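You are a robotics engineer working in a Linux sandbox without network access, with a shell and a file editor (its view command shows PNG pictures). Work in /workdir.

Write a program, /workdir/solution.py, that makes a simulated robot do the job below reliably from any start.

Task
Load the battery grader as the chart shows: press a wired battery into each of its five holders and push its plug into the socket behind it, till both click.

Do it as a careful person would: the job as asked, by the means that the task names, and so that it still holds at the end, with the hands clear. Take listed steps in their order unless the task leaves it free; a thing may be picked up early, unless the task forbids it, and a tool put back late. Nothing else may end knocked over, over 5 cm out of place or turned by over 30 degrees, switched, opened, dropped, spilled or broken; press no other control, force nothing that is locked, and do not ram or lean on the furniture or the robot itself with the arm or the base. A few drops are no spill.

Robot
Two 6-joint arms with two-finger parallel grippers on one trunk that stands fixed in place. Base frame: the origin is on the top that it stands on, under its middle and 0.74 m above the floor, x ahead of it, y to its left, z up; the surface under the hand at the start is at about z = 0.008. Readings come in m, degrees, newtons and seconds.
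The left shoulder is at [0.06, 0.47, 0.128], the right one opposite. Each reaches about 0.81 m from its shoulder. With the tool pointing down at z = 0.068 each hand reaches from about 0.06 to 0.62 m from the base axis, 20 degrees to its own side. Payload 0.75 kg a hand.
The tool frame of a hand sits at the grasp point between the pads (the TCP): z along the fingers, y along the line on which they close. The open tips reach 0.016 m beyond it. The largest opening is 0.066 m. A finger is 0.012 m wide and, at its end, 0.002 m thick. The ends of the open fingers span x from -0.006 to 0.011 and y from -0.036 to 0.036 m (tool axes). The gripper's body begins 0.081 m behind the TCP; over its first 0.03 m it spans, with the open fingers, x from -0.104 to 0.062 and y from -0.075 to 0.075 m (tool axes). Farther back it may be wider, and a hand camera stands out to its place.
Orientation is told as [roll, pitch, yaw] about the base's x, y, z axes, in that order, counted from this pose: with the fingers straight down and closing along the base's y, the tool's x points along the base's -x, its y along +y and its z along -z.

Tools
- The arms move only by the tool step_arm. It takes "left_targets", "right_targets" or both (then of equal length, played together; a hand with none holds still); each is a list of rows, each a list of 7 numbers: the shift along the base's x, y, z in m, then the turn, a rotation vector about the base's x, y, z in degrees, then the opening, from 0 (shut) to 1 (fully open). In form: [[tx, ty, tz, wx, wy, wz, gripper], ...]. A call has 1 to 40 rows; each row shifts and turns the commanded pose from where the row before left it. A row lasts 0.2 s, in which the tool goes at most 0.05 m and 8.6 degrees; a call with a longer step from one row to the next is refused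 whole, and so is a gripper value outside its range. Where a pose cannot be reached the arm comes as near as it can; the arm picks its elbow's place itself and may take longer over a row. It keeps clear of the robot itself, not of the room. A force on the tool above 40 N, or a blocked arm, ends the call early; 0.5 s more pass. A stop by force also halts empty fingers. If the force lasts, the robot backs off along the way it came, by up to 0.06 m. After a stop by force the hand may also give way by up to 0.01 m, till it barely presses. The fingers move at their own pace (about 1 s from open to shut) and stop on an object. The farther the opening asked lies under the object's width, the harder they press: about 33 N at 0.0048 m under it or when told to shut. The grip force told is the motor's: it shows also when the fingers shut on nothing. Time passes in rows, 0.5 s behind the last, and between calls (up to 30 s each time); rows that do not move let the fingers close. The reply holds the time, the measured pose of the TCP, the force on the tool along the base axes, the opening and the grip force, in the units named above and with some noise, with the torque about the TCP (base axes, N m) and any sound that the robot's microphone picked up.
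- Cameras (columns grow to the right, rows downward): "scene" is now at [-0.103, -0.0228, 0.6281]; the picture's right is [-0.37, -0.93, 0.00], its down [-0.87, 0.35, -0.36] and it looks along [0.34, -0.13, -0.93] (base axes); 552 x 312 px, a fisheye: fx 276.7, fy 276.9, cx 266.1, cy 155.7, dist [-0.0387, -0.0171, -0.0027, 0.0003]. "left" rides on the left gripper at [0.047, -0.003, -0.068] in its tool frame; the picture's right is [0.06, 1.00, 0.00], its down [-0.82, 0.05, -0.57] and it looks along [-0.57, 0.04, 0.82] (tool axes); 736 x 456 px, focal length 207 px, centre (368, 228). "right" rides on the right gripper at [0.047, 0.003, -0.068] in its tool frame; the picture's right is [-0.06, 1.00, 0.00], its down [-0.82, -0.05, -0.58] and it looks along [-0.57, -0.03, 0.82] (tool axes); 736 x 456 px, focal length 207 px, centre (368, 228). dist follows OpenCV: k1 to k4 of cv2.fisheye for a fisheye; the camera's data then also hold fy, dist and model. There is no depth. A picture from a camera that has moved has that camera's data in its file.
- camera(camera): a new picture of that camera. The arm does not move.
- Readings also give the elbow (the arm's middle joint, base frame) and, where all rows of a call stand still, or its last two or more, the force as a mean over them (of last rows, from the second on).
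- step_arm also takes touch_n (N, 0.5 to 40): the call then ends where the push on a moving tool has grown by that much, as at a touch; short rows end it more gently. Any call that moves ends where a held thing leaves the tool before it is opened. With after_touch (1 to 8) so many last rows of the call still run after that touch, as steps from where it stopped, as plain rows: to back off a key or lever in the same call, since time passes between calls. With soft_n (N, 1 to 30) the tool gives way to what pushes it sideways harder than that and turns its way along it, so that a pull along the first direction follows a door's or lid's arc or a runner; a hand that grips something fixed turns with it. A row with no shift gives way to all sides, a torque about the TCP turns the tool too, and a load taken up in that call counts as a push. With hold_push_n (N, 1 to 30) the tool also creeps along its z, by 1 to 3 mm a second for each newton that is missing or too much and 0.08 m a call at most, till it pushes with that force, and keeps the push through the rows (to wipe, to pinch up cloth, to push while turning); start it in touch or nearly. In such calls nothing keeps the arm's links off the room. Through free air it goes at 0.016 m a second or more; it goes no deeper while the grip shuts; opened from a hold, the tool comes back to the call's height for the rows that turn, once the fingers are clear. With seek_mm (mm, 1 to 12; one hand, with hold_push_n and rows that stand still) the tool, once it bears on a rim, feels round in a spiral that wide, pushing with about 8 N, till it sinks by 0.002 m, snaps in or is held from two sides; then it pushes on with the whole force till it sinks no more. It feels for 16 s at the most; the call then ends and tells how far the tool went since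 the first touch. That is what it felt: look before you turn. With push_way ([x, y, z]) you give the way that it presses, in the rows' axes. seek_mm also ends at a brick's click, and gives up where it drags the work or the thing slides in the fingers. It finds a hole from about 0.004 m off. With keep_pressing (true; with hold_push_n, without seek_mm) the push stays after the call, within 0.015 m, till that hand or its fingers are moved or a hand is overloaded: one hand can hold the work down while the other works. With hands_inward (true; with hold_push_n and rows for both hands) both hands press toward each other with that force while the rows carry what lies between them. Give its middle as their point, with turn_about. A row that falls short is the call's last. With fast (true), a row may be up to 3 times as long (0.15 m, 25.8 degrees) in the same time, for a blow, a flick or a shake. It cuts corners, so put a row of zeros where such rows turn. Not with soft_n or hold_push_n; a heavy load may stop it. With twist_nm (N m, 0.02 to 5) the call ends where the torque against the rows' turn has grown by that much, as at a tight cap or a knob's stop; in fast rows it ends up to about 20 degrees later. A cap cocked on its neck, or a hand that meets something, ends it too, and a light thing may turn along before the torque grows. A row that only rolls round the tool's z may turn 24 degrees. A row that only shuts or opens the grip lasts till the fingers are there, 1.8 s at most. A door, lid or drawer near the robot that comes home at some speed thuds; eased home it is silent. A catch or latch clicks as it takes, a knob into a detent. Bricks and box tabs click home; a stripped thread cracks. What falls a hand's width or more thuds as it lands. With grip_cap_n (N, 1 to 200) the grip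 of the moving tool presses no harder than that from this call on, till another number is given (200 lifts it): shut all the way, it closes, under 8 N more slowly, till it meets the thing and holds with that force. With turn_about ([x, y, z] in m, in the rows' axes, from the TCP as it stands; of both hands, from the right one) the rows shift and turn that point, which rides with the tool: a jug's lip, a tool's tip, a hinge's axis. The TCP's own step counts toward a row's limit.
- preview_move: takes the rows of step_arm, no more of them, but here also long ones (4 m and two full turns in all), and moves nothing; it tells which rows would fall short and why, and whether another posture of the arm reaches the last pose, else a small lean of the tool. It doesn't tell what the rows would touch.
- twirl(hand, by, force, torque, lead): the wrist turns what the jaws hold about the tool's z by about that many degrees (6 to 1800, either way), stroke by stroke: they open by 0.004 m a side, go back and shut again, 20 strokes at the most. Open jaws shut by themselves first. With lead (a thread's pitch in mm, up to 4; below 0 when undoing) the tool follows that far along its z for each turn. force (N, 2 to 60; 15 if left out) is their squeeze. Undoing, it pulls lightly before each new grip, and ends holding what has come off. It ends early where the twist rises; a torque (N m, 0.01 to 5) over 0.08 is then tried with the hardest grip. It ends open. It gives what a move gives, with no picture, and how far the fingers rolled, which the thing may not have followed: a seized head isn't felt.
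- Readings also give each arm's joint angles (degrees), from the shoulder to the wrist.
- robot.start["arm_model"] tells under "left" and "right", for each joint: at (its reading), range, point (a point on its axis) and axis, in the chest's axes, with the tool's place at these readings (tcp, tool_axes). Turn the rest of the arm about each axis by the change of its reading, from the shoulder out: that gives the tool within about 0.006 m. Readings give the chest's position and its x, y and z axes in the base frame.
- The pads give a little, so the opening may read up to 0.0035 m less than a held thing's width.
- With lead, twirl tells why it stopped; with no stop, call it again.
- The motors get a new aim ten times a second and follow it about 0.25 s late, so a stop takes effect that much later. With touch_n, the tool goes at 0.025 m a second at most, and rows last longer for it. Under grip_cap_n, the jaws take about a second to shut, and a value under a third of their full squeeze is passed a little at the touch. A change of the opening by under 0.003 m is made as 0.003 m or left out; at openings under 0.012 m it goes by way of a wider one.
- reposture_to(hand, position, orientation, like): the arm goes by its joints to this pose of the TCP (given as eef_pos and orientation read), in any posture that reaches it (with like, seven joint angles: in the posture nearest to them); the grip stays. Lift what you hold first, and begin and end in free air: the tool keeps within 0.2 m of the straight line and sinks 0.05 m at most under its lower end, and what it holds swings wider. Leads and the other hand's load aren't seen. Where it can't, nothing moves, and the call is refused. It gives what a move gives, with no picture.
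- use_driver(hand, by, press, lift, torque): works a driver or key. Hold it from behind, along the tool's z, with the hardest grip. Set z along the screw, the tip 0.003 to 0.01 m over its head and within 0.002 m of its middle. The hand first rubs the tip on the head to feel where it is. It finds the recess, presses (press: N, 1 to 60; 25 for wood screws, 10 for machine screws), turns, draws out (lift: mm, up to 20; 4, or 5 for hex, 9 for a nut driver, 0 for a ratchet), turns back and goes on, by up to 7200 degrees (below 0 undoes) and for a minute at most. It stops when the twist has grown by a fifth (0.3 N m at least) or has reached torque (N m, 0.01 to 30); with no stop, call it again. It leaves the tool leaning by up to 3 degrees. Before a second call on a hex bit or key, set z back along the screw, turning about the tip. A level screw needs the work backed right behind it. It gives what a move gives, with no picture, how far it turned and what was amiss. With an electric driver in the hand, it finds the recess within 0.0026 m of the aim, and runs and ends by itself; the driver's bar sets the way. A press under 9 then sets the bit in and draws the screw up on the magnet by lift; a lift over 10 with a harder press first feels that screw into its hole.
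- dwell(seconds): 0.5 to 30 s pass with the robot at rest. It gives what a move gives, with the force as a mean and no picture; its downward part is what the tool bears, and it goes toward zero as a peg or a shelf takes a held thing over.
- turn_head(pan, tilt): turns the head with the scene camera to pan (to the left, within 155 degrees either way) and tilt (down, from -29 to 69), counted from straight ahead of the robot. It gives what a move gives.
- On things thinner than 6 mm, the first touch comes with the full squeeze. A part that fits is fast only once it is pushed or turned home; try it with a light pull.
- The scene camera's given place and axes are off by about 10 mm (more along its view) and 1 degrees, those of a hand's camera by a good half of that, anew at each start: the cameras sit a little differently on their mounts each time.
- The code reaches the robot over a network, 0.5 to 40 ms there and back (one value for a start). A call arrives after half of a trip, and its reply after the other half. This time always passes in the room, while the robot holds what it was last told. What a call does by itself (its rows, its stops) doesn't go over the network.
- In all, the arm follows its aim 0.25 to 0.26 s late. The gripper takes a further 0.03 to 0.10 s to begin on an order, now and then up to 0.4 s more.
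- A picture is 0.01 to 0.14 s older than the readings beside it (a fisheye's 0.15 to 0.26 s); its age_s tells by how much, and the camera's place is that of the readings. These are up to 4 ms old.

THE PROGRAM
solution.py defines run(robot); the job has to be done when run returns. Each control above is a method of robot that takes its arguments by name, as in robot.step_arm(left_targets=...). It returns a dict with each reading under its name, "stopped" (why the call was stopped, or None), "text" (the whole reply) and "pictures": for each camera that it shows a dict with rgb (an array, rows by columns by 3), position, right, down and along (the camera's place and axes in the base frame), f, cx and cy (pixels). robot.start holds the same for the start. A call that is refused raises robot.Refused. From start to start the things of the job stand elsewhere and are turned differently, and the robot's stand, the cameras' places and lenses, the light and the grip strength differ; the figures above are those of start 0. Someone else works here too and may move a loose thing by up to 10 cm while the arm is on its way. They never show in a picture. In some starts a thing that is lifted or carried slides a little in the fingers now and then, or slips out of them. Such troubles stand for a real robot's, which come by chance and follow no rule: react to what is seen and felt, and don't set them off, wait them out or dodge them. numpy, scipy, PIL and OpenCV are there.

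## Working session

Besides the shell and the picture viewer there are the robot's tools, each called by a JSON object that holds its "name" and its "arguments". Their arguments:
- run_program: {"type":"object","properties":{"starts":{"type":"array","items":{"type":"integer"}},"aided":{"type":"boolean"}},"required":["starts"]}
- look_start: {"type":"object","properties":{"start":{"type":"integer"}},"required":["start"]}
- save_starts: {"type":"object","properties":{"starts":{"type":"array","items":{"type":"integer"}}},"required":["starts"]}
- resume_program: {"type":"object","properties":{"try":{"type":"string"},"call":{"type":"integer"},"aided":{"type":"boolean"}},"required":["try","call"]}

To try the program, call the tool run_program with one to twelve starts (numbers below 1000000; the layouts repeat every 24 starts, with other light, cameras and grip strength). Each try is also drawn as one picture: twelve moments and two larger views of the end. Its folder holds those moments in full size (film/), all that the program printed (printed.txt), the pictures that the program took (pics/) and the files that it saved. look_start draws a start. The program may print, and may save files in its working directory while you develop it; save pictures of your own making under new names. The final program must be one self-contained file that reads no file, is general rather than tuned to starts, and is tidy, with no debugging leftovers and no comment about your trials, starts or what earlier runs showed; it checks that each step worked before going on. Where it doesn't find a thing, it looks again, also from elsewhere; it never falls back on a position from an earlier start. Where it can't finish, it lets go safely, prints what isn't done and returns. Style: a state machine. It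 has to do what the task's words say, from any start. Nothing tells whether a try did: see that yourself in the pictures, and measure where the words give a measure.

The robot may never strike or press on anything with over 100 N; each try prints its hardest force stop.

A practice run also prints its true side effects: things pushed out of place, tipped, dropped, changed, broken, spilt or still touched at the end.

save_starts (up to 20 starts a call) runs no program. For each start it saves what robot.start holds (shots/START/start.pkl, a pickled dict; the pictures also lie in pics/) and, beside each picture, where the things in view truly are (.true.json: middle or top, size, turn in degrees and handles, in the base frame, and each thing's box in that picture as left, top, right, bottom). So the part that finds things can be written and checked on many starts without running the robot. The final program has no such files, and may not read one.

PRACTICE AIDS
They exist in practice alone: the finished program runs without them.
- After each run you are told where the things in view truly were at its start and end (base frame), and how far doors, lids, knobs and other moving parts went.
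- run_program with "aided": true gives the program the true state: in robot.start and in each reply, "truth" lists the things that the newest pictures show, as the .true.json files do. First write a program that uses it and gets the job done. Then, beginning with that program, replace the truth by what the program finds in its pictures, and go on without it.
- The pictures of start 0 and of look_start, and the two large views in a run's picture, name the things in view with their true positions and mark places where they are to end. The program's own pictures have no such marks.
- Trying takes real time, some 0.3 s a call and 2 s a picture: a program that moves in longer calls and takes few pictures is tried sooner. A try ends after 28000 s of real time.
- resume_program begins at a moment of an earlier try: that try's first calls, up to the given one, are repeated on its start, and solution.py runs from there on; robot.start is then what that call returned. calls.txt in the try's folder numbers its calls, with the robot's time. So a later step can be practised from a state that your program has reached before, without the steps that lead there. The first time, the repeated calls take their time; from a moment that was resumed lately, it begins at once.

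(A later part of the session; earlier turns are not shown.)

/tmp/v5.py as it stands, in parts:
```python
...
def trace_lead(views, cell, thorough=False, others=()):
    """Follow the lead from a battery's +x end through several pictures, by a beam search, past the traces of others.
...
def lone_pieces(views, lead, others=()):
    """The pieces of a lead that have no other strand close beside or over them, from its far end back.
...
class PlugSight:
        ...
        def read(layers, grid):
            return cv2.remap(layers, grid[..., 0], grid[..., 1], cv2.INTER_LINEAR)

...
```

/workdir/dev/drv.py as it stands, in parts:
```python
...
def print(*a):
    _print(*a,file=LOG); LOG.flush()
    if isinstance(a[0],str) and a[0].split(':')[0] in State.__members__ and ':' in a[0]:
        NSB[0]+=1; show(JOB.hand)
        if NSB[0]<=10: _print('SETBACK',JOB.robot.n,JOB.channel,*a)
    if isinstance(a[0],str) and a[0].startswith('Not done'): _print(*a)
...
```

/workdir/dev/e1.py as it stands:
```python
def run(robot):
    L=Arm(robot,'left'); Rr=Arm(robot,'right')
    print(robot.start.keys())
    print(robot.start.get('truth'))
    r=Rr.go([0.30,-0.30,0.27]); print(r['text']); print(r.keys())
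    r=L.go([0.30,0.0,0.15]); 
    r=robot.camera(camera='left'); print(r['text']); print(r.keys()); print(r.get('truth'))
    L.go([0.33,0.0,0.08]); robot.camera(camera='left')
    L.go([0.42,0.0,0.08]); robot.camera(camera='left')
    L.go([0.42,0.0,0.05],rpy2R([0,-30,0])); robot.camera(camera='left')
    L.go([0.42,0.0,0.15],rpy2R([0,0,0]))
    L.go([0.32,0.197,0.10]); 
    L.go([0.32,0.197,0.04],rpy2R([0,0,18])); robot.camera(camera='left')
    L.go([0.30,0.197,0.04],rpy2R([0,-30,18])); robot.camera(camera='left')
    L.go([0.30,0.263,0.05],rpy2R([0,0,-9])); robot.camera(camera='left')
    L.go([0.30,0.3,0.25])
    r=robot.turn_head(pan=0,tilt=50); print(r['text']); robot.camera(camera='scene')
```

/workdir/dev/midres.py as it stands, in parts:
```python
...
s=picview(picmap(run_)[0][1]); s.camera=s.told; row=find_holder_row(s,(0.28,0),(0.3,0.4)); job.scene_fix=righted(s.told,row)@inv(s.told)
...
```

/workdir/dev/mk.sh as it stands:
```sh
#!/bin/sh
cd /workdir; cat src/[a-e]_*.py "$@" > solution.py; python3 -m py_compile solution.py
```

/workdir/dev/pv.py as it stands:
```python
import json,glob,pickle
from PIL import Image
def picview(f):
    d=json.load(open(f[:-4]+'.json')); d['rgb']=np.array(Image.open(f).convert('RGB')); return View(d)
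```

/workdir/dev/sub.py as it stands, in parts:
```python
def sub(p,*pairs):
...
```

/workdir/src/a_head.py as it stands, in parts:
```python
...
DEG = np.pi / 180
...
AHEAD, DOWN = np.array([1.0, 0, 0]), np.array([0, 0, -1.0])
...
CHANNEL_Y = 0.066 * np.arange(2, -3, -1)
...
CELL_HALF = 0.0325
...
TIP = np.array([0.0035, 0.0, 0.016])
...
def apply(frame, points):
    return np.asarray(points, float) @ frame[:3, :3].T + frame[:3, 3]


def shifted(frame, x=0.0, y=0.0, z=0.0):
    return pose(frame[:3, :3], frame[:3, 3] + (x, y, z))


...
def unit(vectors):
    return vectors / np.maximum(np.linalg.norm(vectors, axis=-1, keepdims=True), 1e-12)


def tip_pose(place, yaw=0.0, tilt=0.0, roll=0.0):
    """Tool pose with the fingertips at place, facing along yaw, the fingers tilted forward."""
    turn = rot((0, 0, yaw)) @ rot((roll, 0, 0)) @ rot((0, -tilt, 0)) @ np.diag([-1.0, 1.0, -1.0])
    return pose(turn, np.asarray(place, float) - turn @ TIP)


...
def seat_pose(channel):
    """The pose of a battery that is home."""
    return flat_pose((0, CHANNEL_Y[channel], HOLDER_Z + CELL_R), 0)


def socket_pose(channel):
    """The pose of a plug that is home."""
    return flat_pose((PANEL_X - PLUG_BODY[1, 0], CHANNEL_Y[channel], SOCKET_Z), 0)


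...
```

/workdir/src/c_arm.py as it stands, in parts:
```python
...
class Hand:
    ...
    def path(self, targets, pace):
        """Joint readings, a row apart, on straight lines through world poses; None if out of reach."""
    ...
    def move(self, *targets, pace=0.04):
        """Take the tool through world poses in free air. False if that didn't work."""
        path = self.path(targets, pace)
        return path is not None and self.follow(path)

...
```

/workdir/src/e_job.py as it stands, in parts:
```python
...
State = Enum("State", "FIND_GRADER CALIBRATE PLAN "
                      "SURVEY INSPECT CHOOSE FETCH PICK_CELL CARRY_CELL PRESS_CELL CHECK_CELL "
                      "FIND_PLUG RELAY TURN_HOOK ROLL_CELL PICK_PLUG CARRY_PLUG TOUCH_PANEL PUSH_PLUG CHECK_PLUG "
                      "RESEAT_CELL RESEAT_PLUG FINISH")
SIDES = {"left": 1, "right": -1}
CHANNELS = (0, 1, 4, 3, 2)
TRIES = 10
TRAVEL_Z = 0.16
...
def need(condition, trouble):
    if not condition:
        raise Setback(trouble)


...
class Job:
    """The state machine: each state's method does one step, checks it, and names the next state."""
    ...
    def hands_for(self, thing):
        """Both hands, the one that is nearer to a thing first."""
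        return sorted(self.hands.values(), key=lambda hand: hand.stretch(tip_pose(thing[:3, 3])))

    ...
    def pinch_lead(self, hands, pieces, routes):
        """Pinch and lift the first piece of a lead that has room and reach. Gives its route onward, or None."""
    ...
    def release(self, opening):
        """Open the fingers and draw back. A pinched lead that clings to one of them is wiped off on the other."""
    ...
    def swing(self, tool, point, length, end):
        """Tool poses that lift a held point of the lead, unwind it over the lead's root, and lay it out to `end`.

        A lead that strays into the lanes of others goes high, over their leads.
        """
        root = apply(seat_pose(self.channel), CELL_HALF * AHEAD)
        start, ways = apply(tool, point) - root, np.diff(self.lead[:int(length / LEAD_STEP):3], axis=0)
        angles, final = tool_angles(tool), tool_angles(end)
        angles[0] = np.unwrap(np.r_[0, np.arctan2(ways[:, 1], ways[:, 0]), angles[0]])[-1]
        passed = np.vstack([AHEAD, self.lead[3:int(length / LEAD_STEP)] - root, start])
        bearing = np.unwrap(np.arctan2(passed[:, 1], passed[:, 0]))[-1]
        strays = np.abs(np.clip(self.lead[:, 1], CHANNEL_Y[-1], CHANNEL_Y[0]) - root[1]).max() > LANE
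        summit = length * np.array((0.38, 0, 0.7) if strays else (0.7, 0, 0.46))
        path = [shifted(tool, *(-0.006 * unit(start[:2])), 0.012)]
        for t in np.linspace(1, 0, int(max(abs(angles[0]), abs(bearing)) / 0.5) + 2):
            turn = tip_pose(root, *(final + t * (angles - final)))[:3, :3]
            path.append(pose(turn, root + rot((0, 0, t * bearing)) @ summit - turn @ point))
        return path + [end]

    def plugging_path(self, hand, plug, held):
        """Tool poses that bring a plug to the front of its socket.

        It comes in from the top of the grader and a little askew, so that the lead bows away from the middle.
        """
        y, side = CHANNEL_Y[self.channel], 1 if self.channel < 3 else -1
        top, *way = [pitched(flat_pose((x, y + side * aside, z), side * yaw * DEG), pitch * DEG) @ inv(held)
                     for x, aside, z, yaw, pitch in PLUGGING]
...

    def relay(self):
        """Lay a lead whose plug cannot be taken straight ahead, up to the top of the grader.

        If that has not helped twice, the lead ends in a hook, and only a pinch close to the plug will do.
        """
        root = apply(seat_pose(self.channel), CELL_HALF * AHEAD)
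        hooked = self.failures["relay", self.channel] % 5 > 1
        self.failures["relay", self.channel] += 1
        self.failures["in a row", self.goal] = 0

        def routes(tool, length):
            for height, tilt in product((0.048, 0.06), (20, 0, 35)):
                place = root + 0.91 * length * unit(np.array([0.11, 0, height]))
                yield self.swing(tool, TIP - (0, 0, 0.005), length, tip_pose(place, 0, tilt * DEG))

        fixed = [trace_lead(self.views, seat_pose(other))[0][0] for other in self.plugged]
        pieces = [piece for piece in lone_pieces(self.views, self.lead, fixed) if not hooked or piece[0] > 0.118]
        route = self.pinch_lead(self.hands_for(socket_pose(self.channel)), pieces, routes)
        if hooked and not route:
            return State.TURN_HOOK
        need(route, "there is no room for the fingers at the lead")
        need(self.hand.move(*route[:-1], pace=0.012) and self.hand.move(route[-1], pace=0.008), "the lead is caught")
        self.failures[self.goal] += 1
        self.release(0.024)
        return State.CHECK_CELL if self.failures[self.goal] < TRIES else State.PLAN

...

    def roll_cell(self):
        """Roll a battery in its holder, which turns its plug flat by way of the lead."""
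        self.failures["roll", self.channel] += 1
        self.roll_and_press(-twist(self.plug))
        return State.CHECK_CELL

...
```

View /tmp/m.png

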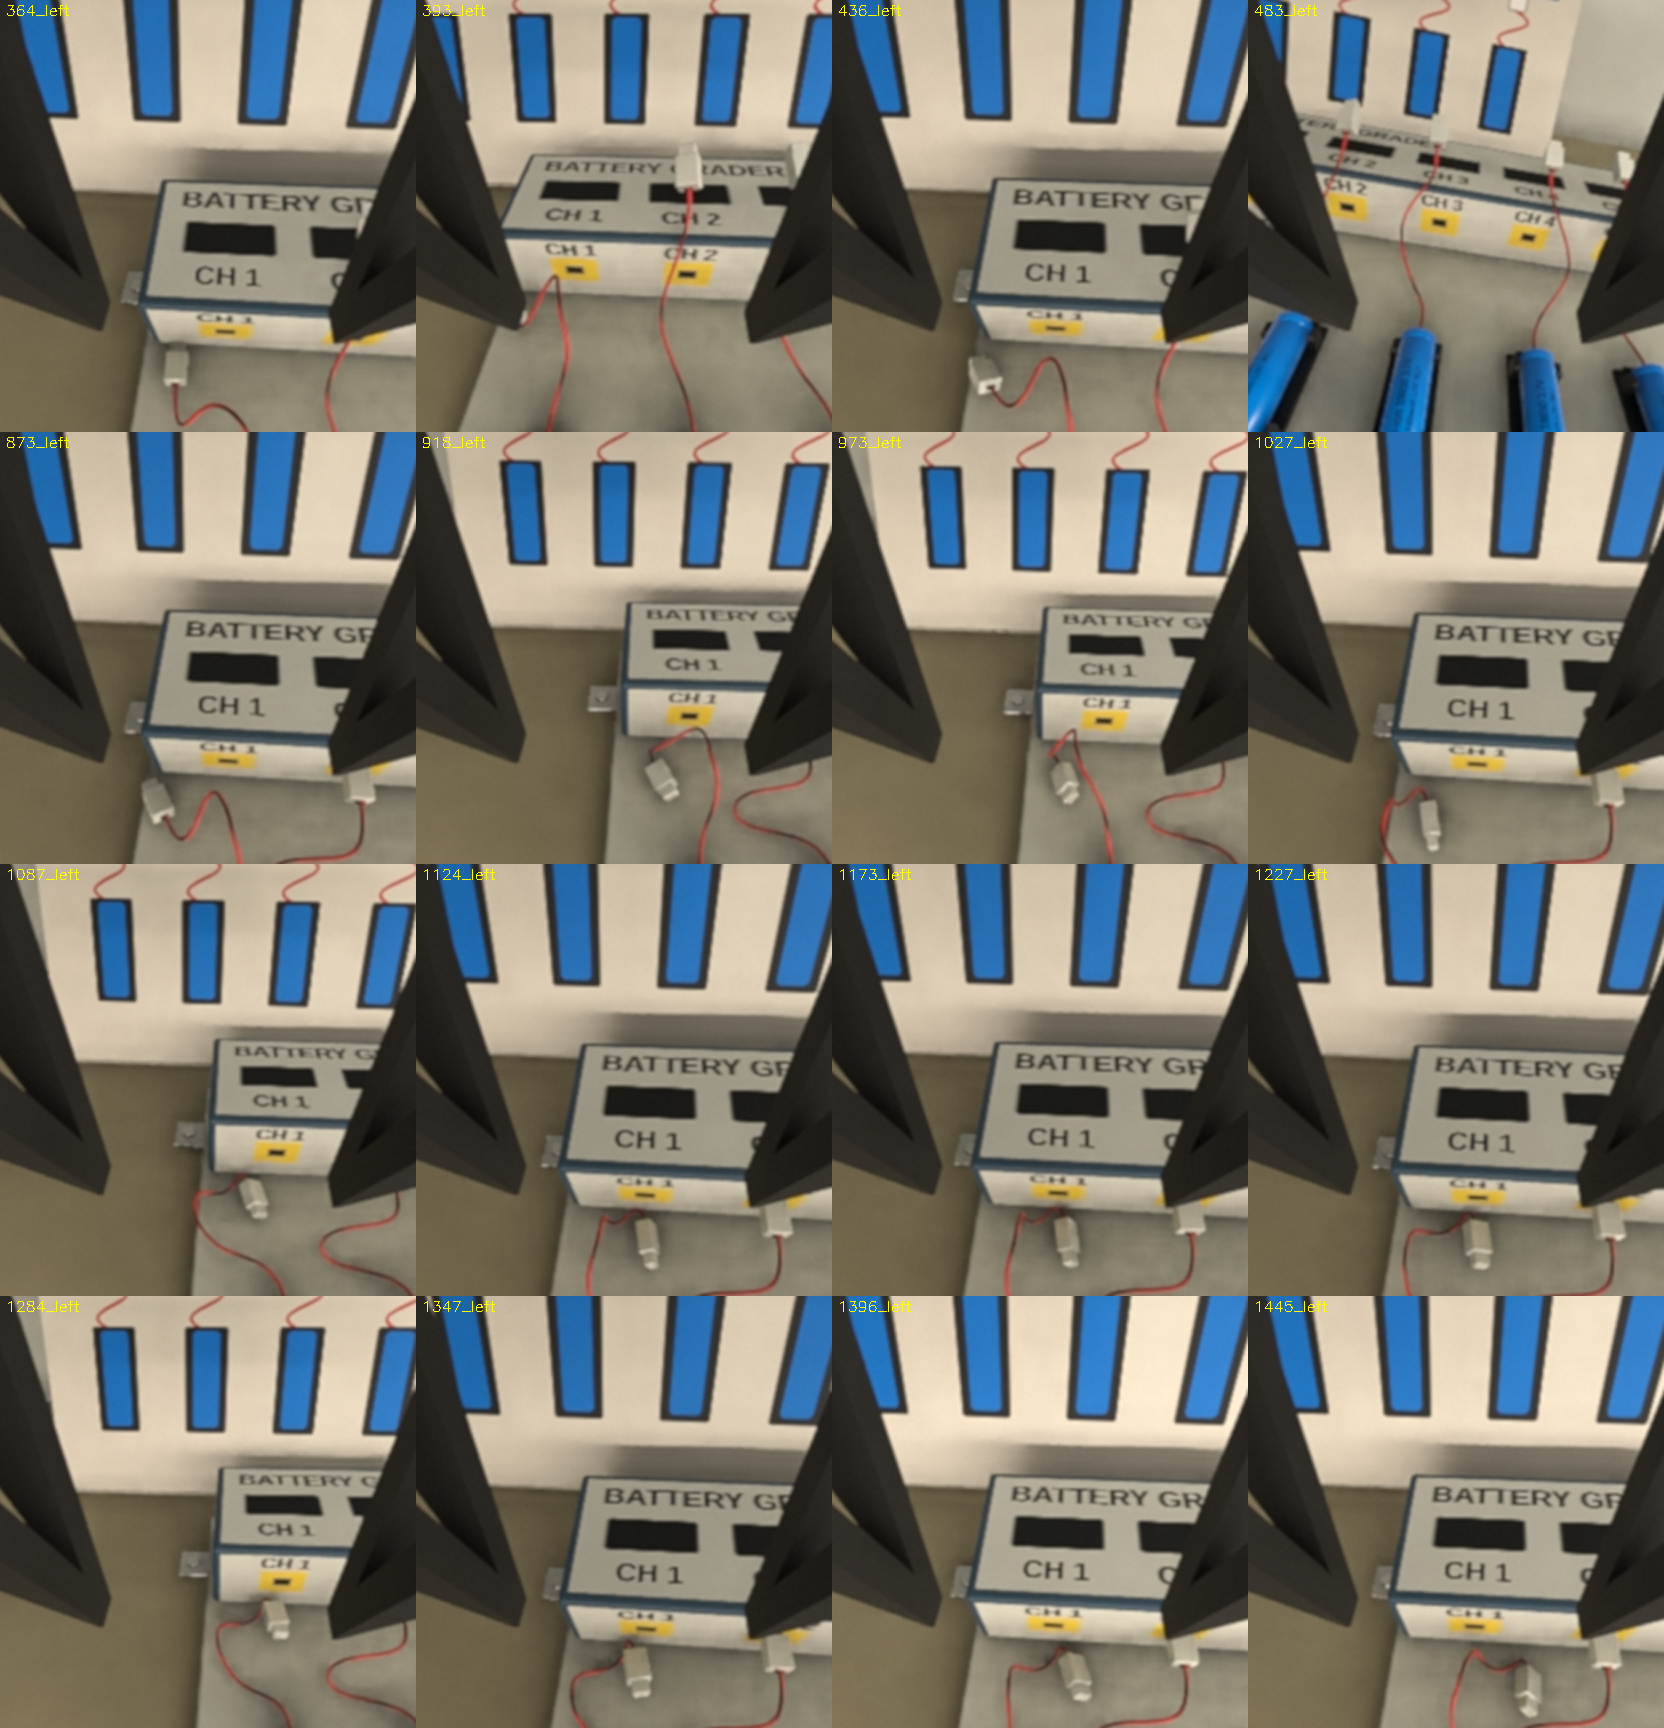

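```bash
cd /workdir && python3 - <<'EOF'
import glob,re,os
from collections import defaultdict
R=defaultdict(list)
for d in sorted(glob.glob('runs/*_start*')):
    k,n=map(int,re.match(r'runs/(\d+)_start(\d+)',d).groups())
    if k<76 or not os.path.exists(d+'/calls.txt'): continue
    L=open(d+'/calls.txt').read().split('\n'); p=open(d+'/printed.txt').read() if os.path.exists(d+'/printed.txt') else ''
    if len(L)>600 and os.path.exists(d+'/pics/000_scene.png'): R[n%24].append('%d:%d%s'%(k,len(L),'X' if 'Not done' in p else ''))
for l in sorted(R): print(l,' '.join(R[l]))
EOF
sed -n 14,60p src/a_head.py; sed -n 150,192p src/a_head.py
```

```text
0 79:701 85:813 92:875 93:734 98:735 109:788 114:765 121:802
1 78:937 79:847 85:794 93:805 98:803 108:777 108:812 109:793 113:875 120:964 121:949
2 80:869 85:859 93:825 109:796 114:1062 121:729
3 76:824 80:734 85:787 93:758 109:736 114:803 121:779
4 80:707 86:758 93:752 109:791 114:777 123:826
5 76:756 80:735 92:732 92:767 92:770 93:865 109:742 114:761 123:797
6 80:797 86:848 92:1227 93:817 98:846 109:960 113:851 123:838
7 78:729 80:745 86:827 92:795 93:810 109:771 114:746 123:762
8 76:715 80:737 86:735 94:714 110:713 114:726 123:758
9 78:724 80:902 86:730 92:777 94:775 110:820 114:812 123:729
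10 80:754 86:860 94:847 110:728 114:811 123:720
11 78:784 81:957 86:962 94:797 110:825 115:1905X 120:1154 123:785
12 78:979 81:894 84:992 94:911 98:1105X 108:1097 108:909 108:869 110:889 113:916 121:904
13 76:1484 78:869 81:886 84:1021 94:812 98:830 108:1002 108:893 108:857 110:1075 113:1054 120:1476 121:981
14 78:763 81:1189 84:836 94:966 98:997 110:860 113:783 121:819
15 76:741 81:847 84:733 94:729 110:775 115:774 124:780
16 76:984X 78:932 81:914 84:1309 92:777 95:962 98:1175 111:1040 113:894 121:848
17 81:802 84:909 95:987 111:810 115:815 124:1743X
18 76:750 82:726 84:815 95:799 111:784 115:772 124:745
19 76:777 82:833 84:773 95:759 111:752 115:847 120:962 124:718
20 78:792 82:860 85:793 95:755 111:1491X 113:784 113:775 124:782
21 76:852 82:923 85:810 92:902 95:1064 98:921 111:883 115:968 124:1076
22 82:771 85:762 95:736 111:727 115:754 124:706
23 82:886 85:858 95:840 111:831 115:981 124:763
from scipy import ndimage
from scipy.spatial.transform import Rotation

DEG = np.pi / 180
MM = 0.001
AHEAD, DOWN = np.array([1.0, 0, 0]), np.array([0, 0, -1.0])
GRID = np.indices((5, 5, 5)).reshape(3, -1).T - 2.0

# The grader.
CHANNEL_Y = 0.066 * np.arange(2, -3, -1)
GRADER_X, GRADER_HALF_Y = (-0.057, 0.205), 0.179
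PLATE_Z = 0.008
HOLDER_HALF = (0.0378, 0.0138)
HOLDER_Z = 0.011
PANEL_X = 0.1247
SOCKET_Z = 0.0335
TOP_Z = 0.059
MARK_HALF = (0.01365, 0.0101)
HOLE_HALF = (0.0048, 0.0029)

# A wired battery. The x axes of battery and plug point away from the battery's free end.
CELL_HALF = 0.0325
CELL_R = 0.009
LEAD_LENGTH = 0.144
PLUG_BODY = np.array([(0, -6, -4), (17, 6, 4)]) * MM
PLUG_NOSE = np.array([(17, -4.3, -2.4), (24, 4.3, 2.4)]) * MM
NOSE_TIP = PLUG_NOSE[1] * (1, 0, 0)
ROOT_CORNER = np.array([0, 2.5, 0.5]) * MM

# The gripper, in the tool frame: the middle of the fingers' end edges, their largest opening,
# sections through a finger (z, least and greatest x, thickness), and corners of the body.
TIP = np.array([0.0035, 0.0, 0.016])
FULL_OPENING = 0.066
FINGER_SECTIONS = np.array([(16, -1.4, 8.5, 2), (-50, -27, 27, 29), (-81, -20, 20, 28)]) * MM
BODY_CORNERS = np.array([(30, 80, -78), (-30, 80, -78), (30, 80, -110),
                         (62, 15, -58), (-104, 25, -85), (-104, 25, -130)]) * MM


# ---------------------------------------------------------------------------- geometry

def rot(vector):
    """Rotation matrix of a rotation vector."""
    return cv2.Rodrigues(np.asarray(vector, float))[0]


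def rotvec(matrix):
    return Rotation.from_matrix(matrix[:3, :3]).as_rotvec()
    """How far apart two poses are, seen from above."""
    return np.linalg.norm(a[:2, 3] - b[:2, 3])


def gaps_between(points, others):
    """How far each of the points is from the nearest of the others."""
    return np.linalg.norm(points[:, None] - others, axis=2).min(axis=1)


def seat_pose(channel):
    """The pose of a battery that is home."""
    return flat_pose((0, CHANNEL_Y[channel], HOLDER_Z + CELL_R), 0)


def socket_pose(channel):
    """The pose of a plug that is home."""
    return flat_pose((PANEL_X - PLUG_BODY[1, 0], CHANNEL_Y[channel], SOCKET_Z), 0)


def ground(points, margin=0.0):
    """The height of the bench or of the loaded grader under world points, its parts grown by a margin."""
    x, y = points[..., 0], np.abs(points[..., 1])
    grader = (x > GRADER_X[0] - margin) & (x < GRADER_X[1] + margin) & (y < GRADER_HALF_Y + margin)
    off_channel = np.abs(y[..., None] - CHANNEL_Y).min(axis=-1)
    holder = (np.abs(x) < HOLDER_HALF[0] + margin) & (off_channel < HOLDER_HALF[1] + margin)
    return grader * np.select([x > PANEL_X - margin, holder], [TOP_Z, HOLDER_Z + 2 * CELL_R], PLATE_Z)


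def sinking(points):
    """How deep the lowest of some points of a thing lies in the bench or the grader."""
    return np.maximum(np.max(ground(points, -5 * MM) - points[..., 2], axis=-1), 0)


def is_clear(tool, opening, plugged=()):
    """Whether the gripper keeps off the bench, the grader and the plugs of these channels."""
    rings = np.array([[(x, opening / 2 + y, z) for x in (low, high) for y in (0, thick)]
                      for z, low, high, thick in FINGER_SECTIONS])
    parts = np.vstack(rings[:2]), np.vstack(rings[1:]), BODY_CORNERS
    half = np.vstack([np.linspace(*part[np.array(np.triu_indices(len(part), 1))], 16).reshape(-1, 3) for part in parts])
    points = apply(tool, np.vstack([half, half * (1, -1, 1)]))
    offsets = (apply(inv(socket_pose(channel)), points) - (0.007, 0, -0.01) for channel in plugged)
    on_plug = any(np.all(np.abs(offset) < (0.012, 0.008, 0.016), axis=1).any() for offset in offsets)
    return not on_plug and bool(np.all(points[:, 2] > ground(points, 2.5 * MM) - 0.6 * MM))
```

{"name": "save_starts", "arguments": {"starts": [600065]}}

```text
shots/600065: start.pkl, pics/000_scene.true.json, pics/000_right.true.json, pics/000_left.true.json
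```

```bash
cd /workdir && python3 dev/midres.py 124_start600065 600065 "[]" "[0]" 3 && echo built
```

```text
built
```

{"name": "resume_program", "arguments": {"try": "124_start600065", "call": 318}}

```text
start 600065: the program ran to its end; ended at 538 s after 160 calls; force stops 0; side effects: none; picture: runs/126_start600065/film.png
truly, at the start (base frame, m): red battery lead middle [0.23, 0.396, 0.003]; wired battery middle [0.151, 0.334, 0.009], turned -56.0 degrees; white lead plug middle [0.3, 0.435, 0.004], turned -56.0 degrees; red battery lead middle [0.302, 0.229, 0.003]; wired battery middle [0.208, 0.264, 0.009], turned -115.0 degrees; white lead plug middle [0.37, 0.188, 0.004], turned -115.0 degrees; red battery lead middle [0.356, 0.278, 0.022]; wired battery middle [0.28, 0.289, 0.009], turned -102.0 degrees; white lead plug middle [0.41, 0.289, 0.004], turned -98.0 degrees; red battery lead middle [0.28, -0.309, 0.003]; wired battery middle [0.18, -0.314, 0.009], turned -82.0 degrees; white lead plug middle [0.358, -0.288, 0.004], turned -82.0 degrees; red battery lead middle [0.409, -0.415, 0.003]; wired battery middle [0.309, -0.413, 0.009], turned -96.0 degrees; white lead plug middle [0.488, -0.432, 0.004], turned -96.0 degrees; loading chart middle [0.671, 0.082, 0.133], turned -91.0 degrees
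truly, at the end (base frame, m): red battery lead middle [0.423, 0.043, 0.039]; wired battery middle [0.329, 0.036, 0.021], turned -90.0 degrees; red battery lead middle [0.425, -0.019, 0.042]; wired battery middle [0.331, -0.03, 0.021], turned -90.0 degrees; red battery lead middle [0.397, 0.097, 0.043]; wired battery middle [0.331, 0.102, 0.021], turned -90.0 degrees; white lead plug middle [0.45, 0.102, 0.034], turned -90.0 degrees; red battery lead middle [0.423, -0.108, 0.041]; wired battery middle [0.329, -0.096, 0.021], turned -90.0 degrees; white lead plug middle [0.491, -0.103, 0.082], turned -94.0 degrees; red battery lead middle [0.424, -0.151, 0.041]; wired battery middle [0.33, -0.162, 0.021], turned -90.0 degrees; white lead plug middle [0.491, -0.155, 0.083], turned -85.0 degrees; loading chart middle [0.671, 0.082, 0.133], turned -91.0 degrees
seated [0, 1, 2, 3, 4] plugged {0} MB 263
```

```bash
cd /workdir && cp bak/final_v8.py solution.py; cut -c1-200 runs/125_*/log.txt
```

```text
cut: 'runs/125_*/log.txt': No such file or directory
```

```bash
cd /workdir && ls -d runs/12[4-6]*; cut -c1-200 runs/126_*/log.txt
```

```text
runs/124_start600063
runs/124_start600065
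runs/124_start600066
runs/124_start600067
runs/124_start600068
runs/124_start600069
runs/124_start600070
runs/124_start600071
runs/126_start600065
CALIBRATE 0 left None
    127 [ 0.0148 -0.0105  0.0449 -0.0012 -0.0006 -0.0017]
    126 [ 0.016   0.0156  0.02    0.0021 -0.0061  0.0006]
PLAN 18 right None
CHECK_CELL 18 right None
    seat 0 [ 1.  -0.5] [(49, np.float64(-0.102), [0.6, -1.1]), (50, np.float64(0.096), [1.4, 0.2])]
FIND_PLUG 26 left 0
    lead 3 0.42 0 [ 0.102  0.026 -0.014]
    plug 3 [100.1 157.3  17. ] [ 5.1 16.1  9.7] 47
    lead 6 0.43 0 [ 0.103  0.025 -0.015]
    plug 6 [101.6 157.6  14.2] [ 3.7 12.1  0. ] 127
PICK_PLUG 44 left 0
RELAY 44 left 0
    pinch 0.076 [ 83.2 130.7  58.1] [62.5 22.5  0. ] [ 62. -15.   0.] [-0. 20.  0.]
    clings [0.1658 0.0627]
CHECK_CELL 59 left 0
    seat 0 [ 1.  -0.4] [(49, np.float64(-0.103), [0.3, -1.2]), (51, np.float64(0.098), [1.5, 0.3])]
FIND_PLUG 66 left 0
    lead 3 0.37 0 [ 0.113  0.043 -0.014]
    plug 3 [111.2 174.7  15.2] [30.6 21.6 18.6] 63
PICK_PLUG 75 left 0
RELAY 75 left 0
    pinch 0.128 [ 96.6 166.   19.9] [49.4 32.   0. ] [ 49. -15. -25.] [-0. 20.  0.]
    clings [0. 0.]
CHECK_CELL 89 left 0
    seat 0 [ 1.  -0.4] [(50, np.float64(-0.101), [0.4, -0.8]), (51, np.float64(0.098), [1.7, 0.1])]
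FIND_PLUG 96 left 0
    lead 3 0.42 0 [0.145 0.005 0.036]
    plug 3 [138.4 136.4  64.4] [-1.1 -4.9  4.9] 126
PICK_PLUG 105 left 0
    pregrasp [138.8 136.8  63.5] [ -1.2 -11.6  10.1] 52
    pregrasp [139.4 136.5  64.5] [ 0.3 -9.4  6.4] 34
    width 0.0108 [ 0. 30.  0.] [ 8.6 -2.8 -0.8]
CARRY_PLUG 118 left 0
    held plug [-0.7  0.1  0.1] [-0.1  3.2  0.1] [14  0  0  9 16] at [-29.1   0.3  13. ] [ 0.2  1.6 -0. ]
TOUCH_PANEL 122 left 0
    held plug [-0.5 -0.1  0.3] [0.1 0.4 0. ] [13  0  0  5 16] at [-7.2 -1.   4.7] [-0.5  0.5 -0.1]
    touch [ 0.2  0.  -0.1] 6.8
    0:(-6.7 0.4 -0.8|2) 0:(-5.3 -0.5 0.4|2) 0:(-4.6 -0.9 0.2|3) 0:(-4.6 -0.9 0.2|3) 1:(-4.6 -0.9 -0.1|3) 2:(-4.6 -0.9 -0.1|5) 3:(-4.5 -0.9 -0.2|6)
PUSH_PLUG 139 left 0
   [156] ['heard: snap']
    0:(-7.5 -0.3 -0.2|3) 0:(-7.4 -0.5 -0.2|3) 1:(-6.9 -0.9 -0.3|4) 3:(-6.1 -1.0 0.1|6) 6:(-5.9 -0.9 0.1|12) 10:(-5.7 -0.6 0.0|16) 13:(-5.2 -0.2 -0.1|19) 16:(-5.3 -0.1 -0.1|21) 19:(-0.6 0.2 -0.0|15) 22
PLAN 160 left 0
```

```bash
cd /workdir && cat > /tmp/ed.py <<'EOF'
exec(open("dev/sub.py").read())
sub('src/e_job.py',
('''                      "FIND_PLUG RELAY TURN_HOOK ROLL_CELL PICK_PLUG CARRY_PLUG TOUCH_PANEL PUSH_PLUG CHECK_PLUG "
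''','''                      "FIND_PLUG RELAY TURN_HOOK LAY_ASIDE ROLL_CELL "
                      "PICK_PLUG CARRY_PLUG TOUCH_PANEL PUSH_PLUG CHECK_PLUG "
'''),
('''    def relay(self):
''','''    def lay_lead(self, ends, least=0):
        """Pinch a seated battery's lead, at least that far out, and lay it out. False if there is no room for that.

        For the length up to the pinch, `ends` gives tool poses to choose from, counted from the lead's root.
        """
        root = apply(seat_pose(self.channel), CELL_HALF * AHEAD)

        def routes(tool, length):
            return (self.swing(tool, TIP - (0, 0, 0.005), length, shifted(end, *root)) for end in ends(length))

        fixed = [trace_lead(self.views, seat_pose(other))[0][0] for other in self.plugged]
        pieces = [piece for piece in lone_pieces(self.views, self.lead, fixed) if piece[0] > least]
        route = self.pinch_lead(self.hands_for(socket_pose(self.channel)), pieces, routes)
        if not route:
            return False
        need(self.hand.move(*route[:-1], pace=0.012) and self.hand.move(route[-1], pace=0.008), "the lead is caught")
        self.failures[self.goal] += 1
        self.release(0.024)
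        return True

    def relay(self):
'''),
('''        root = apply(seat_pose(self.channel), CELL_HALF * AHEAD)
        hooked = self.failures["relay", self.channel] % 5 > 1
        self.failures["relay", self.channel] += 1
        self.failures["in a row", self.goal] = 0

        def routes(tool, length):
            for height, tilt in product((0.048, 0.06), (20, 0, 35)):
                place = root + 0.91 * length * unit(np.array([0.11, 0, height]))
                yield self.swing(tool, TIP - (0, 0, 0.005), length, tip_pose(place, 0, tilt * DEG))

        fixed = [trace_lead(self.views, seat_pose(other))[0][0] for other in self.plugged]
        pieces = [piece for piece in lone_pieces(self.views, self.lead, fixed) if not hooked or piece[0] > 0.118]
        route = self.pinch_lead(self.hands_for(socket_pose(self.channel)), pieces, routes)
        if hooked and not route:
            return State.TURN_HOOK
        need(route, "there is no room for the fingers at the lead")
        need(self.hand.move(*route[:-1], pace=0.012) and self.hand.move(route[-1], pace=0.008), "the lead is caught")
        self.failures[self.goal] += 1
        self.release(0.024)
        return State.CHECK_CELL if self.failures[self.goal] < TRIES else State.PLAN
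''','''        tries = self.failures["relay", self.channel] % 5
        self.failures["relay", self.channel] += 1
        self.failures["in a row", self.goal] = 0

        def ends(length):
            return (tip_pose(0.91 * length * unit(np.array([0.11, 0, height])), 0, tilt * DEG)
                    for height, tilt in product((0.048, 0.06), (20, 0, 35)))

        if self.lay_lead(ends, 0.118 if tries > 1 else 0):
            return State.CHECK_CELL if self.failures[self.goal] < TRIES else State.PLAN
        need(tries > 1, "there is no room for the fingers at the lead")
        return State.LAY_ASIDE if tries == 4 and self.channel in OUTER_CHANNELS else State.TURN_HOOK
'''),
('''    def roll_cell(self):
''','''    def lay_aside(self):
        """Lay a hooked lead out on the bench beside the grader, where there is room around its plug."""
        outward = np.sign(CHANNEL_Y[self.channel])

        def ends(length):
            return (tip_pose((0.1 * length, 0.85 * length * outward, 0.005), outward * yaw * DEG, tilt * DEG)
                    for yaw, tilt in product((100, 80, 60), (0, -15, 15)))

        need(self.lay_lead(ends), "there is no room for the fingers at the lead")
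        return State.CHECK_CELL

    def roll_cell(self):
'''),
('''CHANNELS = (0, 1, 4, 3, 2)
''','''CHANNELS, OUTER_CHANNELS = (0, 1, 4, 3, 2), (0, 4)
'''))
EOF
python3 /tmp/ed.py && grep -n "def shifted" -A4 src/a_head.py && grep -n "def tip_pose" -A8 src/a_head.py && grep -n "def lone_pieces" -A24 src/b_*.py | cut -d- -f3- && python3 dev/midres.py 124_start600065 600065 "[1,2,3,4]" "[0]" 4 && cat >> /tmp/e1.py <<'EOF'
_c=Job.calibrate
def c2(s):
    s.failures['relay',0]=4; return _c(s)
Job.calibrate=c2
EOF
sh dev/mk.sh dev/x_dev.py dev/drv.py /tmp/e1.py
```

```text
79:def shifted(frame, x=0.0, y=0.0, z=0.0):
80-    return pose(frame[:3, :3], frame[:3, 3] + (x, y, z))
81-
82-
83-def nudged(frame, step):
133:def tip_pose(place, yaw=0.0, tilt=0.0, roll=0.0):
134-    """Tool pose with the fingertips at place, facing along yaw, the fingers tilted forward."""
135-    turn = rot((0, 0, yaw)) @ rot((roll, 0, 0)) @ rot((0, -tilt, 0)) @ np.diag([-1.0, 1.0, -1.0])
136-    return pose(turn, np.asarray(place, float) - turn @ TIP)
137-
138-
139-def tool_angles(tool):
140-    """Yaw, tilt and roll of a tool pose, as tip_pose takes them."""
141-    yaw, roll, pitch = Rotation.from_matrix(tool[:3, :3] * (-1, 1, -1)).as_euler("ZXY")
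src/b_wlead.py:102:def lone_pieces(views, lead, others=()):
    """The pieces of a lead that have no other strand close beside or over them, from its far end back.

    Each is given as the length of lead up to it, and its pose.
    """
    layers = [lead_odds(view) for view in views]
    beside = MM * np.array([[(x, side * y, z) for x in (-4, 0, 4)]
                            for side, y, z in product((1, -1), (6, 7.5, 9, 10.5), (-5, -2.5, 0))])
    pieces = []
    for index in range(len(lead) - 5, 8, -2):
        piece = pointing(lead[index], lead[index + 2] - lead[index - 2])
        own, nearby = (np.mean([read_at(view, layer, points) for view, layer in zip(views, layers)], axis=(0, 2)).max()
                       for points in (lead[None, index - 1:index + 2], apply(piece, beside)))
        strands = np.vstack([lead[:index - 5], *(other[other[:, 2] > lead[index, 2] - 0.012] for other in others)])
        crossed = gaps_between(lead[None, index, :2], strands[:, :2])[0] < 0.011
        if nearby < 0 < own and abs(piece[2, 0]) < 0.7 and not crossed:
            pieces.append((index * LEAD_LENGTH / max(len(lead) - 1, LEAD_STEPS), piece))
    return pieces
```

{"name": "resume_program", "arguments": {"try": "124_start600065", "call": 959}}

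```text
start 600065: the program ran to its end; ended at 1597 s after 324 calls; force stops 0; side effects: none; picture: runs/127_start600065/film.png
truly, at the start (base frame, m): red battery lead middle [0.23, 0.396, 0.003]; wired battery middle [0.151, 0.334, 0.009], turned -56.0 degrees; white lead plug middle [0.3, 0.435, 0.004], turned -56.0 degrees; red battery lead middle [0.302, 0.229, 0.003]; wired battery middle [0.208, 0.264, 0.009], turned -115.0 degrees; white lead plug middle [0.37, 0.188, 0.004], turned -115.0 degrees; red battery lead middle [0.356, 0.278, 0.022]; wired battery middle [0.28, 0.289, 0.009], turned -102.0 degrees; white lead plug middle [0.41, 0.289, 0.004], turned -98.0 degrees; red battery lead middle [0.28, -0.309, 0.003]; wired battery middle [0.18, -0.314, 0.009], turned -82.0 degrees; white lead plug middle [0.358, -0.288, 0.004], turned -82.0 degrees; red battery lead middle [0.409, -0.415, 0.003]; wired battery middle [0.309, -0.413, 0.009], turned -96.0 degrees; white lead plug middle [0.488, -0.432, 0.004], turned -96.0 degrees; loading chart middle [0.671, 0.082, 0.133], turned -91.0 degrees
truly, at the end (base frame, m): red battery lead middle [0.401, 0.052, 0.021]; wired battery middle [0.329, 0.036, 0.021], turned -90.0 degrees; white lead plug middle [0.45, 0.036, 0.034], turned -90.0 degrees; red battery lead middle [0.401, -0.013, 0.023]; wired battery middle [0.331, -0.03, 0.021], turned -90.0 degrees; white lead plug middle [0.449, -0.03, 0.034], turned -90.0 degrees; red battery lead middle [0.403, 0.136, 0.018]; wired battery middle [0.331, 0.102, 0.021], turned 90.0 degrees; white lead plug middle [0.43, 0.134, 0.016], turned 136.0 degrees; red battery lead middle [0.401, -0.114, 0.022]; wired battery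 middle [0.329, -0.096, 0.021], turned -90.0 degrees; white lead plug middle [0.45, -0.096, 0.034], turned -90.0 degrees; red battery lead middle [0.406, -0.148, 0.022]; wired battery middle [0.33, -0.162, 0.021], turned -90.0 degrees; loading chart middle [0.671, 0.082, 0.133], turned -91.0 degrees
seated [0, 1, 2, 3, 4] plugged {1, 2, 3, 4} MB 292
```

```bash
cd /workdir && cp bak/final_v8.py solution.py; cut -c1-200 $(ls -d runs/1[2-9][0-9]_* | tail -1)/log.txt
```

```text
CALIBRATE 0 left None
    114 [ 0.0145 -0.0043  0.0435 -0.0001 -0.0011 -0.001 ]
    105 [ 0.0159  0.0187  0.0197  0.0029 -0.0065  0.0005]
PLAN 18 right None
CHECK_CELL 18 right None
    seat 0 [ 0.9 -0.1] [(48, np.float64(-0.106), [0.4, -0.7]), (51, np.float64(0.098), [1.3, 0.5])]
FIND_PLUG 26 left 0
    lead 3 0.52 0 [ 0.115  0.044 -0.023]
    plug 3 [103.4 160.5  31.9] [-177.2  -20.    97. ] 27
    lead 6 0.52 0 [ 0.116  0.032 -0.014]
    plug 6 [124.4 169.5  15.7] [-90.1   3.8  77.9] 22
    lead 9 0.51 0 [ 0.116  0.034 -0.01 ]
    plug 9 [117.2 172.5  18.5] [-87.3   4.1 -69.9] 16
RELAY 54 left 0
LAY_ASIDE 54 left 0
    pinch 0.088 [ 91.9 175.1  48.7] [ 4.8 22.5  0. ] [  5. -15.   0.] [100.  -0.   0.]
    clings [0. 0.]
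CHECK_CELL 68 left 0
    seat 0 [ 0.7 -0. ] [(50, np.float64(-0.097), [-0.0, -0.5]), (49, np.float64(0.097), [1.2, 0.1])]
FIND_PLUG 75 left 0
    lead 3 0.49 0 [ 0.045  0.091 -0.02 ]
    plug 3 [ 42.6 212.   19.2] [ 73.5  42.  -17.4] -122
    lead 6 0.45 0 [ 0.046  0.085 -0.017]
    plug 6 [ 50.8 195.3  17. ] [113.7  -2.  -10.9] -51
    lead 9 0.37 0 [ 0.043  0.086 -0.01 ]
    plug 9 [ 50.4 195.9  20.1] [113.5   0.2 -11.8] -60
RELAY 102 left 0
    pinch 0.088 [ 51.  192.8  45.9] [108.7  10.9   0. ] [109. -11.   0.] [-0. 20.  0.]
    clings [0. 0.]
CHECK_CELL 118 left 0
    seat 0 [ 0.8 -0.1] [(49, np.float64(-0.104), [0.2, -0.6]), (50, np.float64(0.096), [1.3, 0.5])]
FIND_PLUG 125 left 0
    lead 3 0.51 0 [ 0.105  0.048 -0.022]
    plug 3 [102.8 175.3  12.3] [ -0.6   2.  121.8] -22
    lead 6 0.44 0 [ 0.102  0.047 -0.016]
    plug 6 [104.  173.6  12.7] [ 3.2  3.5 -1.5] -2
    lead 9 0.4 0 [ 0.102  0.047 -0.009]
    plug 9 [104.1 175.6  14.7] [ 4.4  2.7 88.4] 4
RELAY 152 left 0
    pinch 0.088 [ 88.7 166.3  50.4] [51.2 11.6  0. ] [ 51. -12.   0.] [-0. 20.  0.]
    clings [0.     0.0074]
CHECK_CELL 166 left 0
    seat 0 [ 0.7 -0.1] [(49, np.float64(-0.102), [0.2, -0.8]), (52, np.float64(0.098), [1.2, 0.7])]
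FIND_PLUG 173 left 0
    lead 3 0.5 0 [ 0.108  0.047 -0.021]
    plug 3 [105.3 175.5  14.6] [  3.   25.2 -73.4] -19
    lead 6 0.44 0 [ 0.105  0.043 -0.016]
    plug 6 [105.3 173.9  12.5] [ 2.6 -1.1 11. ] 1
    lead 9 0.41 0 [ 0.105  0.043 -0.011]
    plug 9 [104.8 176.2  14. ] [-2.9 -0.3 88.9] 11
RELAY 200 left 0
TURN_HOOK 200 left 0
    roll -90 15
    0:(0.1 -0.1 5.0|8) 3:(-0.0 -0.1 4.9|10) 7:(-0.1 -0.1 4.8|10) 11:(-0.2 -0.1 4.8|15) 15:(-0.2 -0.1 4.7|16) 19:(-0.4 -0.2 4.7|20) 23:(-0.5 -0.2 4.5|28) 27:(-0.5 -0.4 4.5|30)
CHECK_CELL 222 left 0
    seat 0 [ 1.1 -0. ] [(48, np.float64(-0.103), [0.3, -0.5]), (50, np.float64(0.098), [1.6, 0.3])]
FIND_PLUG 229 left 0
    lead 3 0.48 0 [ 0.11   0.057 -0.023]
    plug 3 [ 95.1 184.   17.2] [-141.1   13.    13.6] -20
    lead 6 0.45 0 [ 0.107  0.052 -0.021]
    plug 6 [107.9 183.7   8.1] [ -2.  -19.9  78.5] -38
    lead 9 0.43 0 [ 0.107  0.053 -0.014]
    plug 9 [100.5 183.5   6.6] [-33.7 -21.9  -0.8] -28
RELAY 256 left 0
TURN_HOOK 256 left 0
    roll -90 15
    0:(0.0 0.0 5.0|-3) 3:(0.0 -0.2 4.8|6) 7:(-0.1 -0.3 4.1|8) 11:(-0.4 -0.3 3.7|12) 15:(-0.4 -0.3 3.6|13) 19:(-0.6 -0.3 3.7|17) 23:(-0.6 -0.3 3.6|24) 27:(-0.8 -0.4 3.5|27)
CHECK_CELL 275 left 0
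    seat 0 [0.9 0.1] [(48, np.float64(-0.103), [0.2, -0.4]), (51, np.float64(0.098), [1.5, 0.7])]
FIND_PLUG 282 left 0
    lead 3 0.37 0 [ 0.116  0.058 -0.023]
    plug 3 [ 94.  176.5  37.8] [-131.9   -8.8   46.6] 25
    lead 6 0.34 0 [0.099 0.052 0.012]
    plug 6 [ 99.7 181.9  30.8] [-129.3   -9.3  -59.8] 61
    lead 9 0.35 0 [ 0.113  0.056 -0.018]
    plug 9 [ 99.7 181.9  30.5] [-128.6   -8.4  -58.2] 61
PICK_PLUG 309 left 0
RELAY 309 left 0
    pinch 0.121 [105.9 187.6   5.7] [  6.8 -25.2  -0. ] [  7.   0. -25.] [-0. 20.  0.]
    clings [0. 0.]
CHECK_CELL 324 left 0
```

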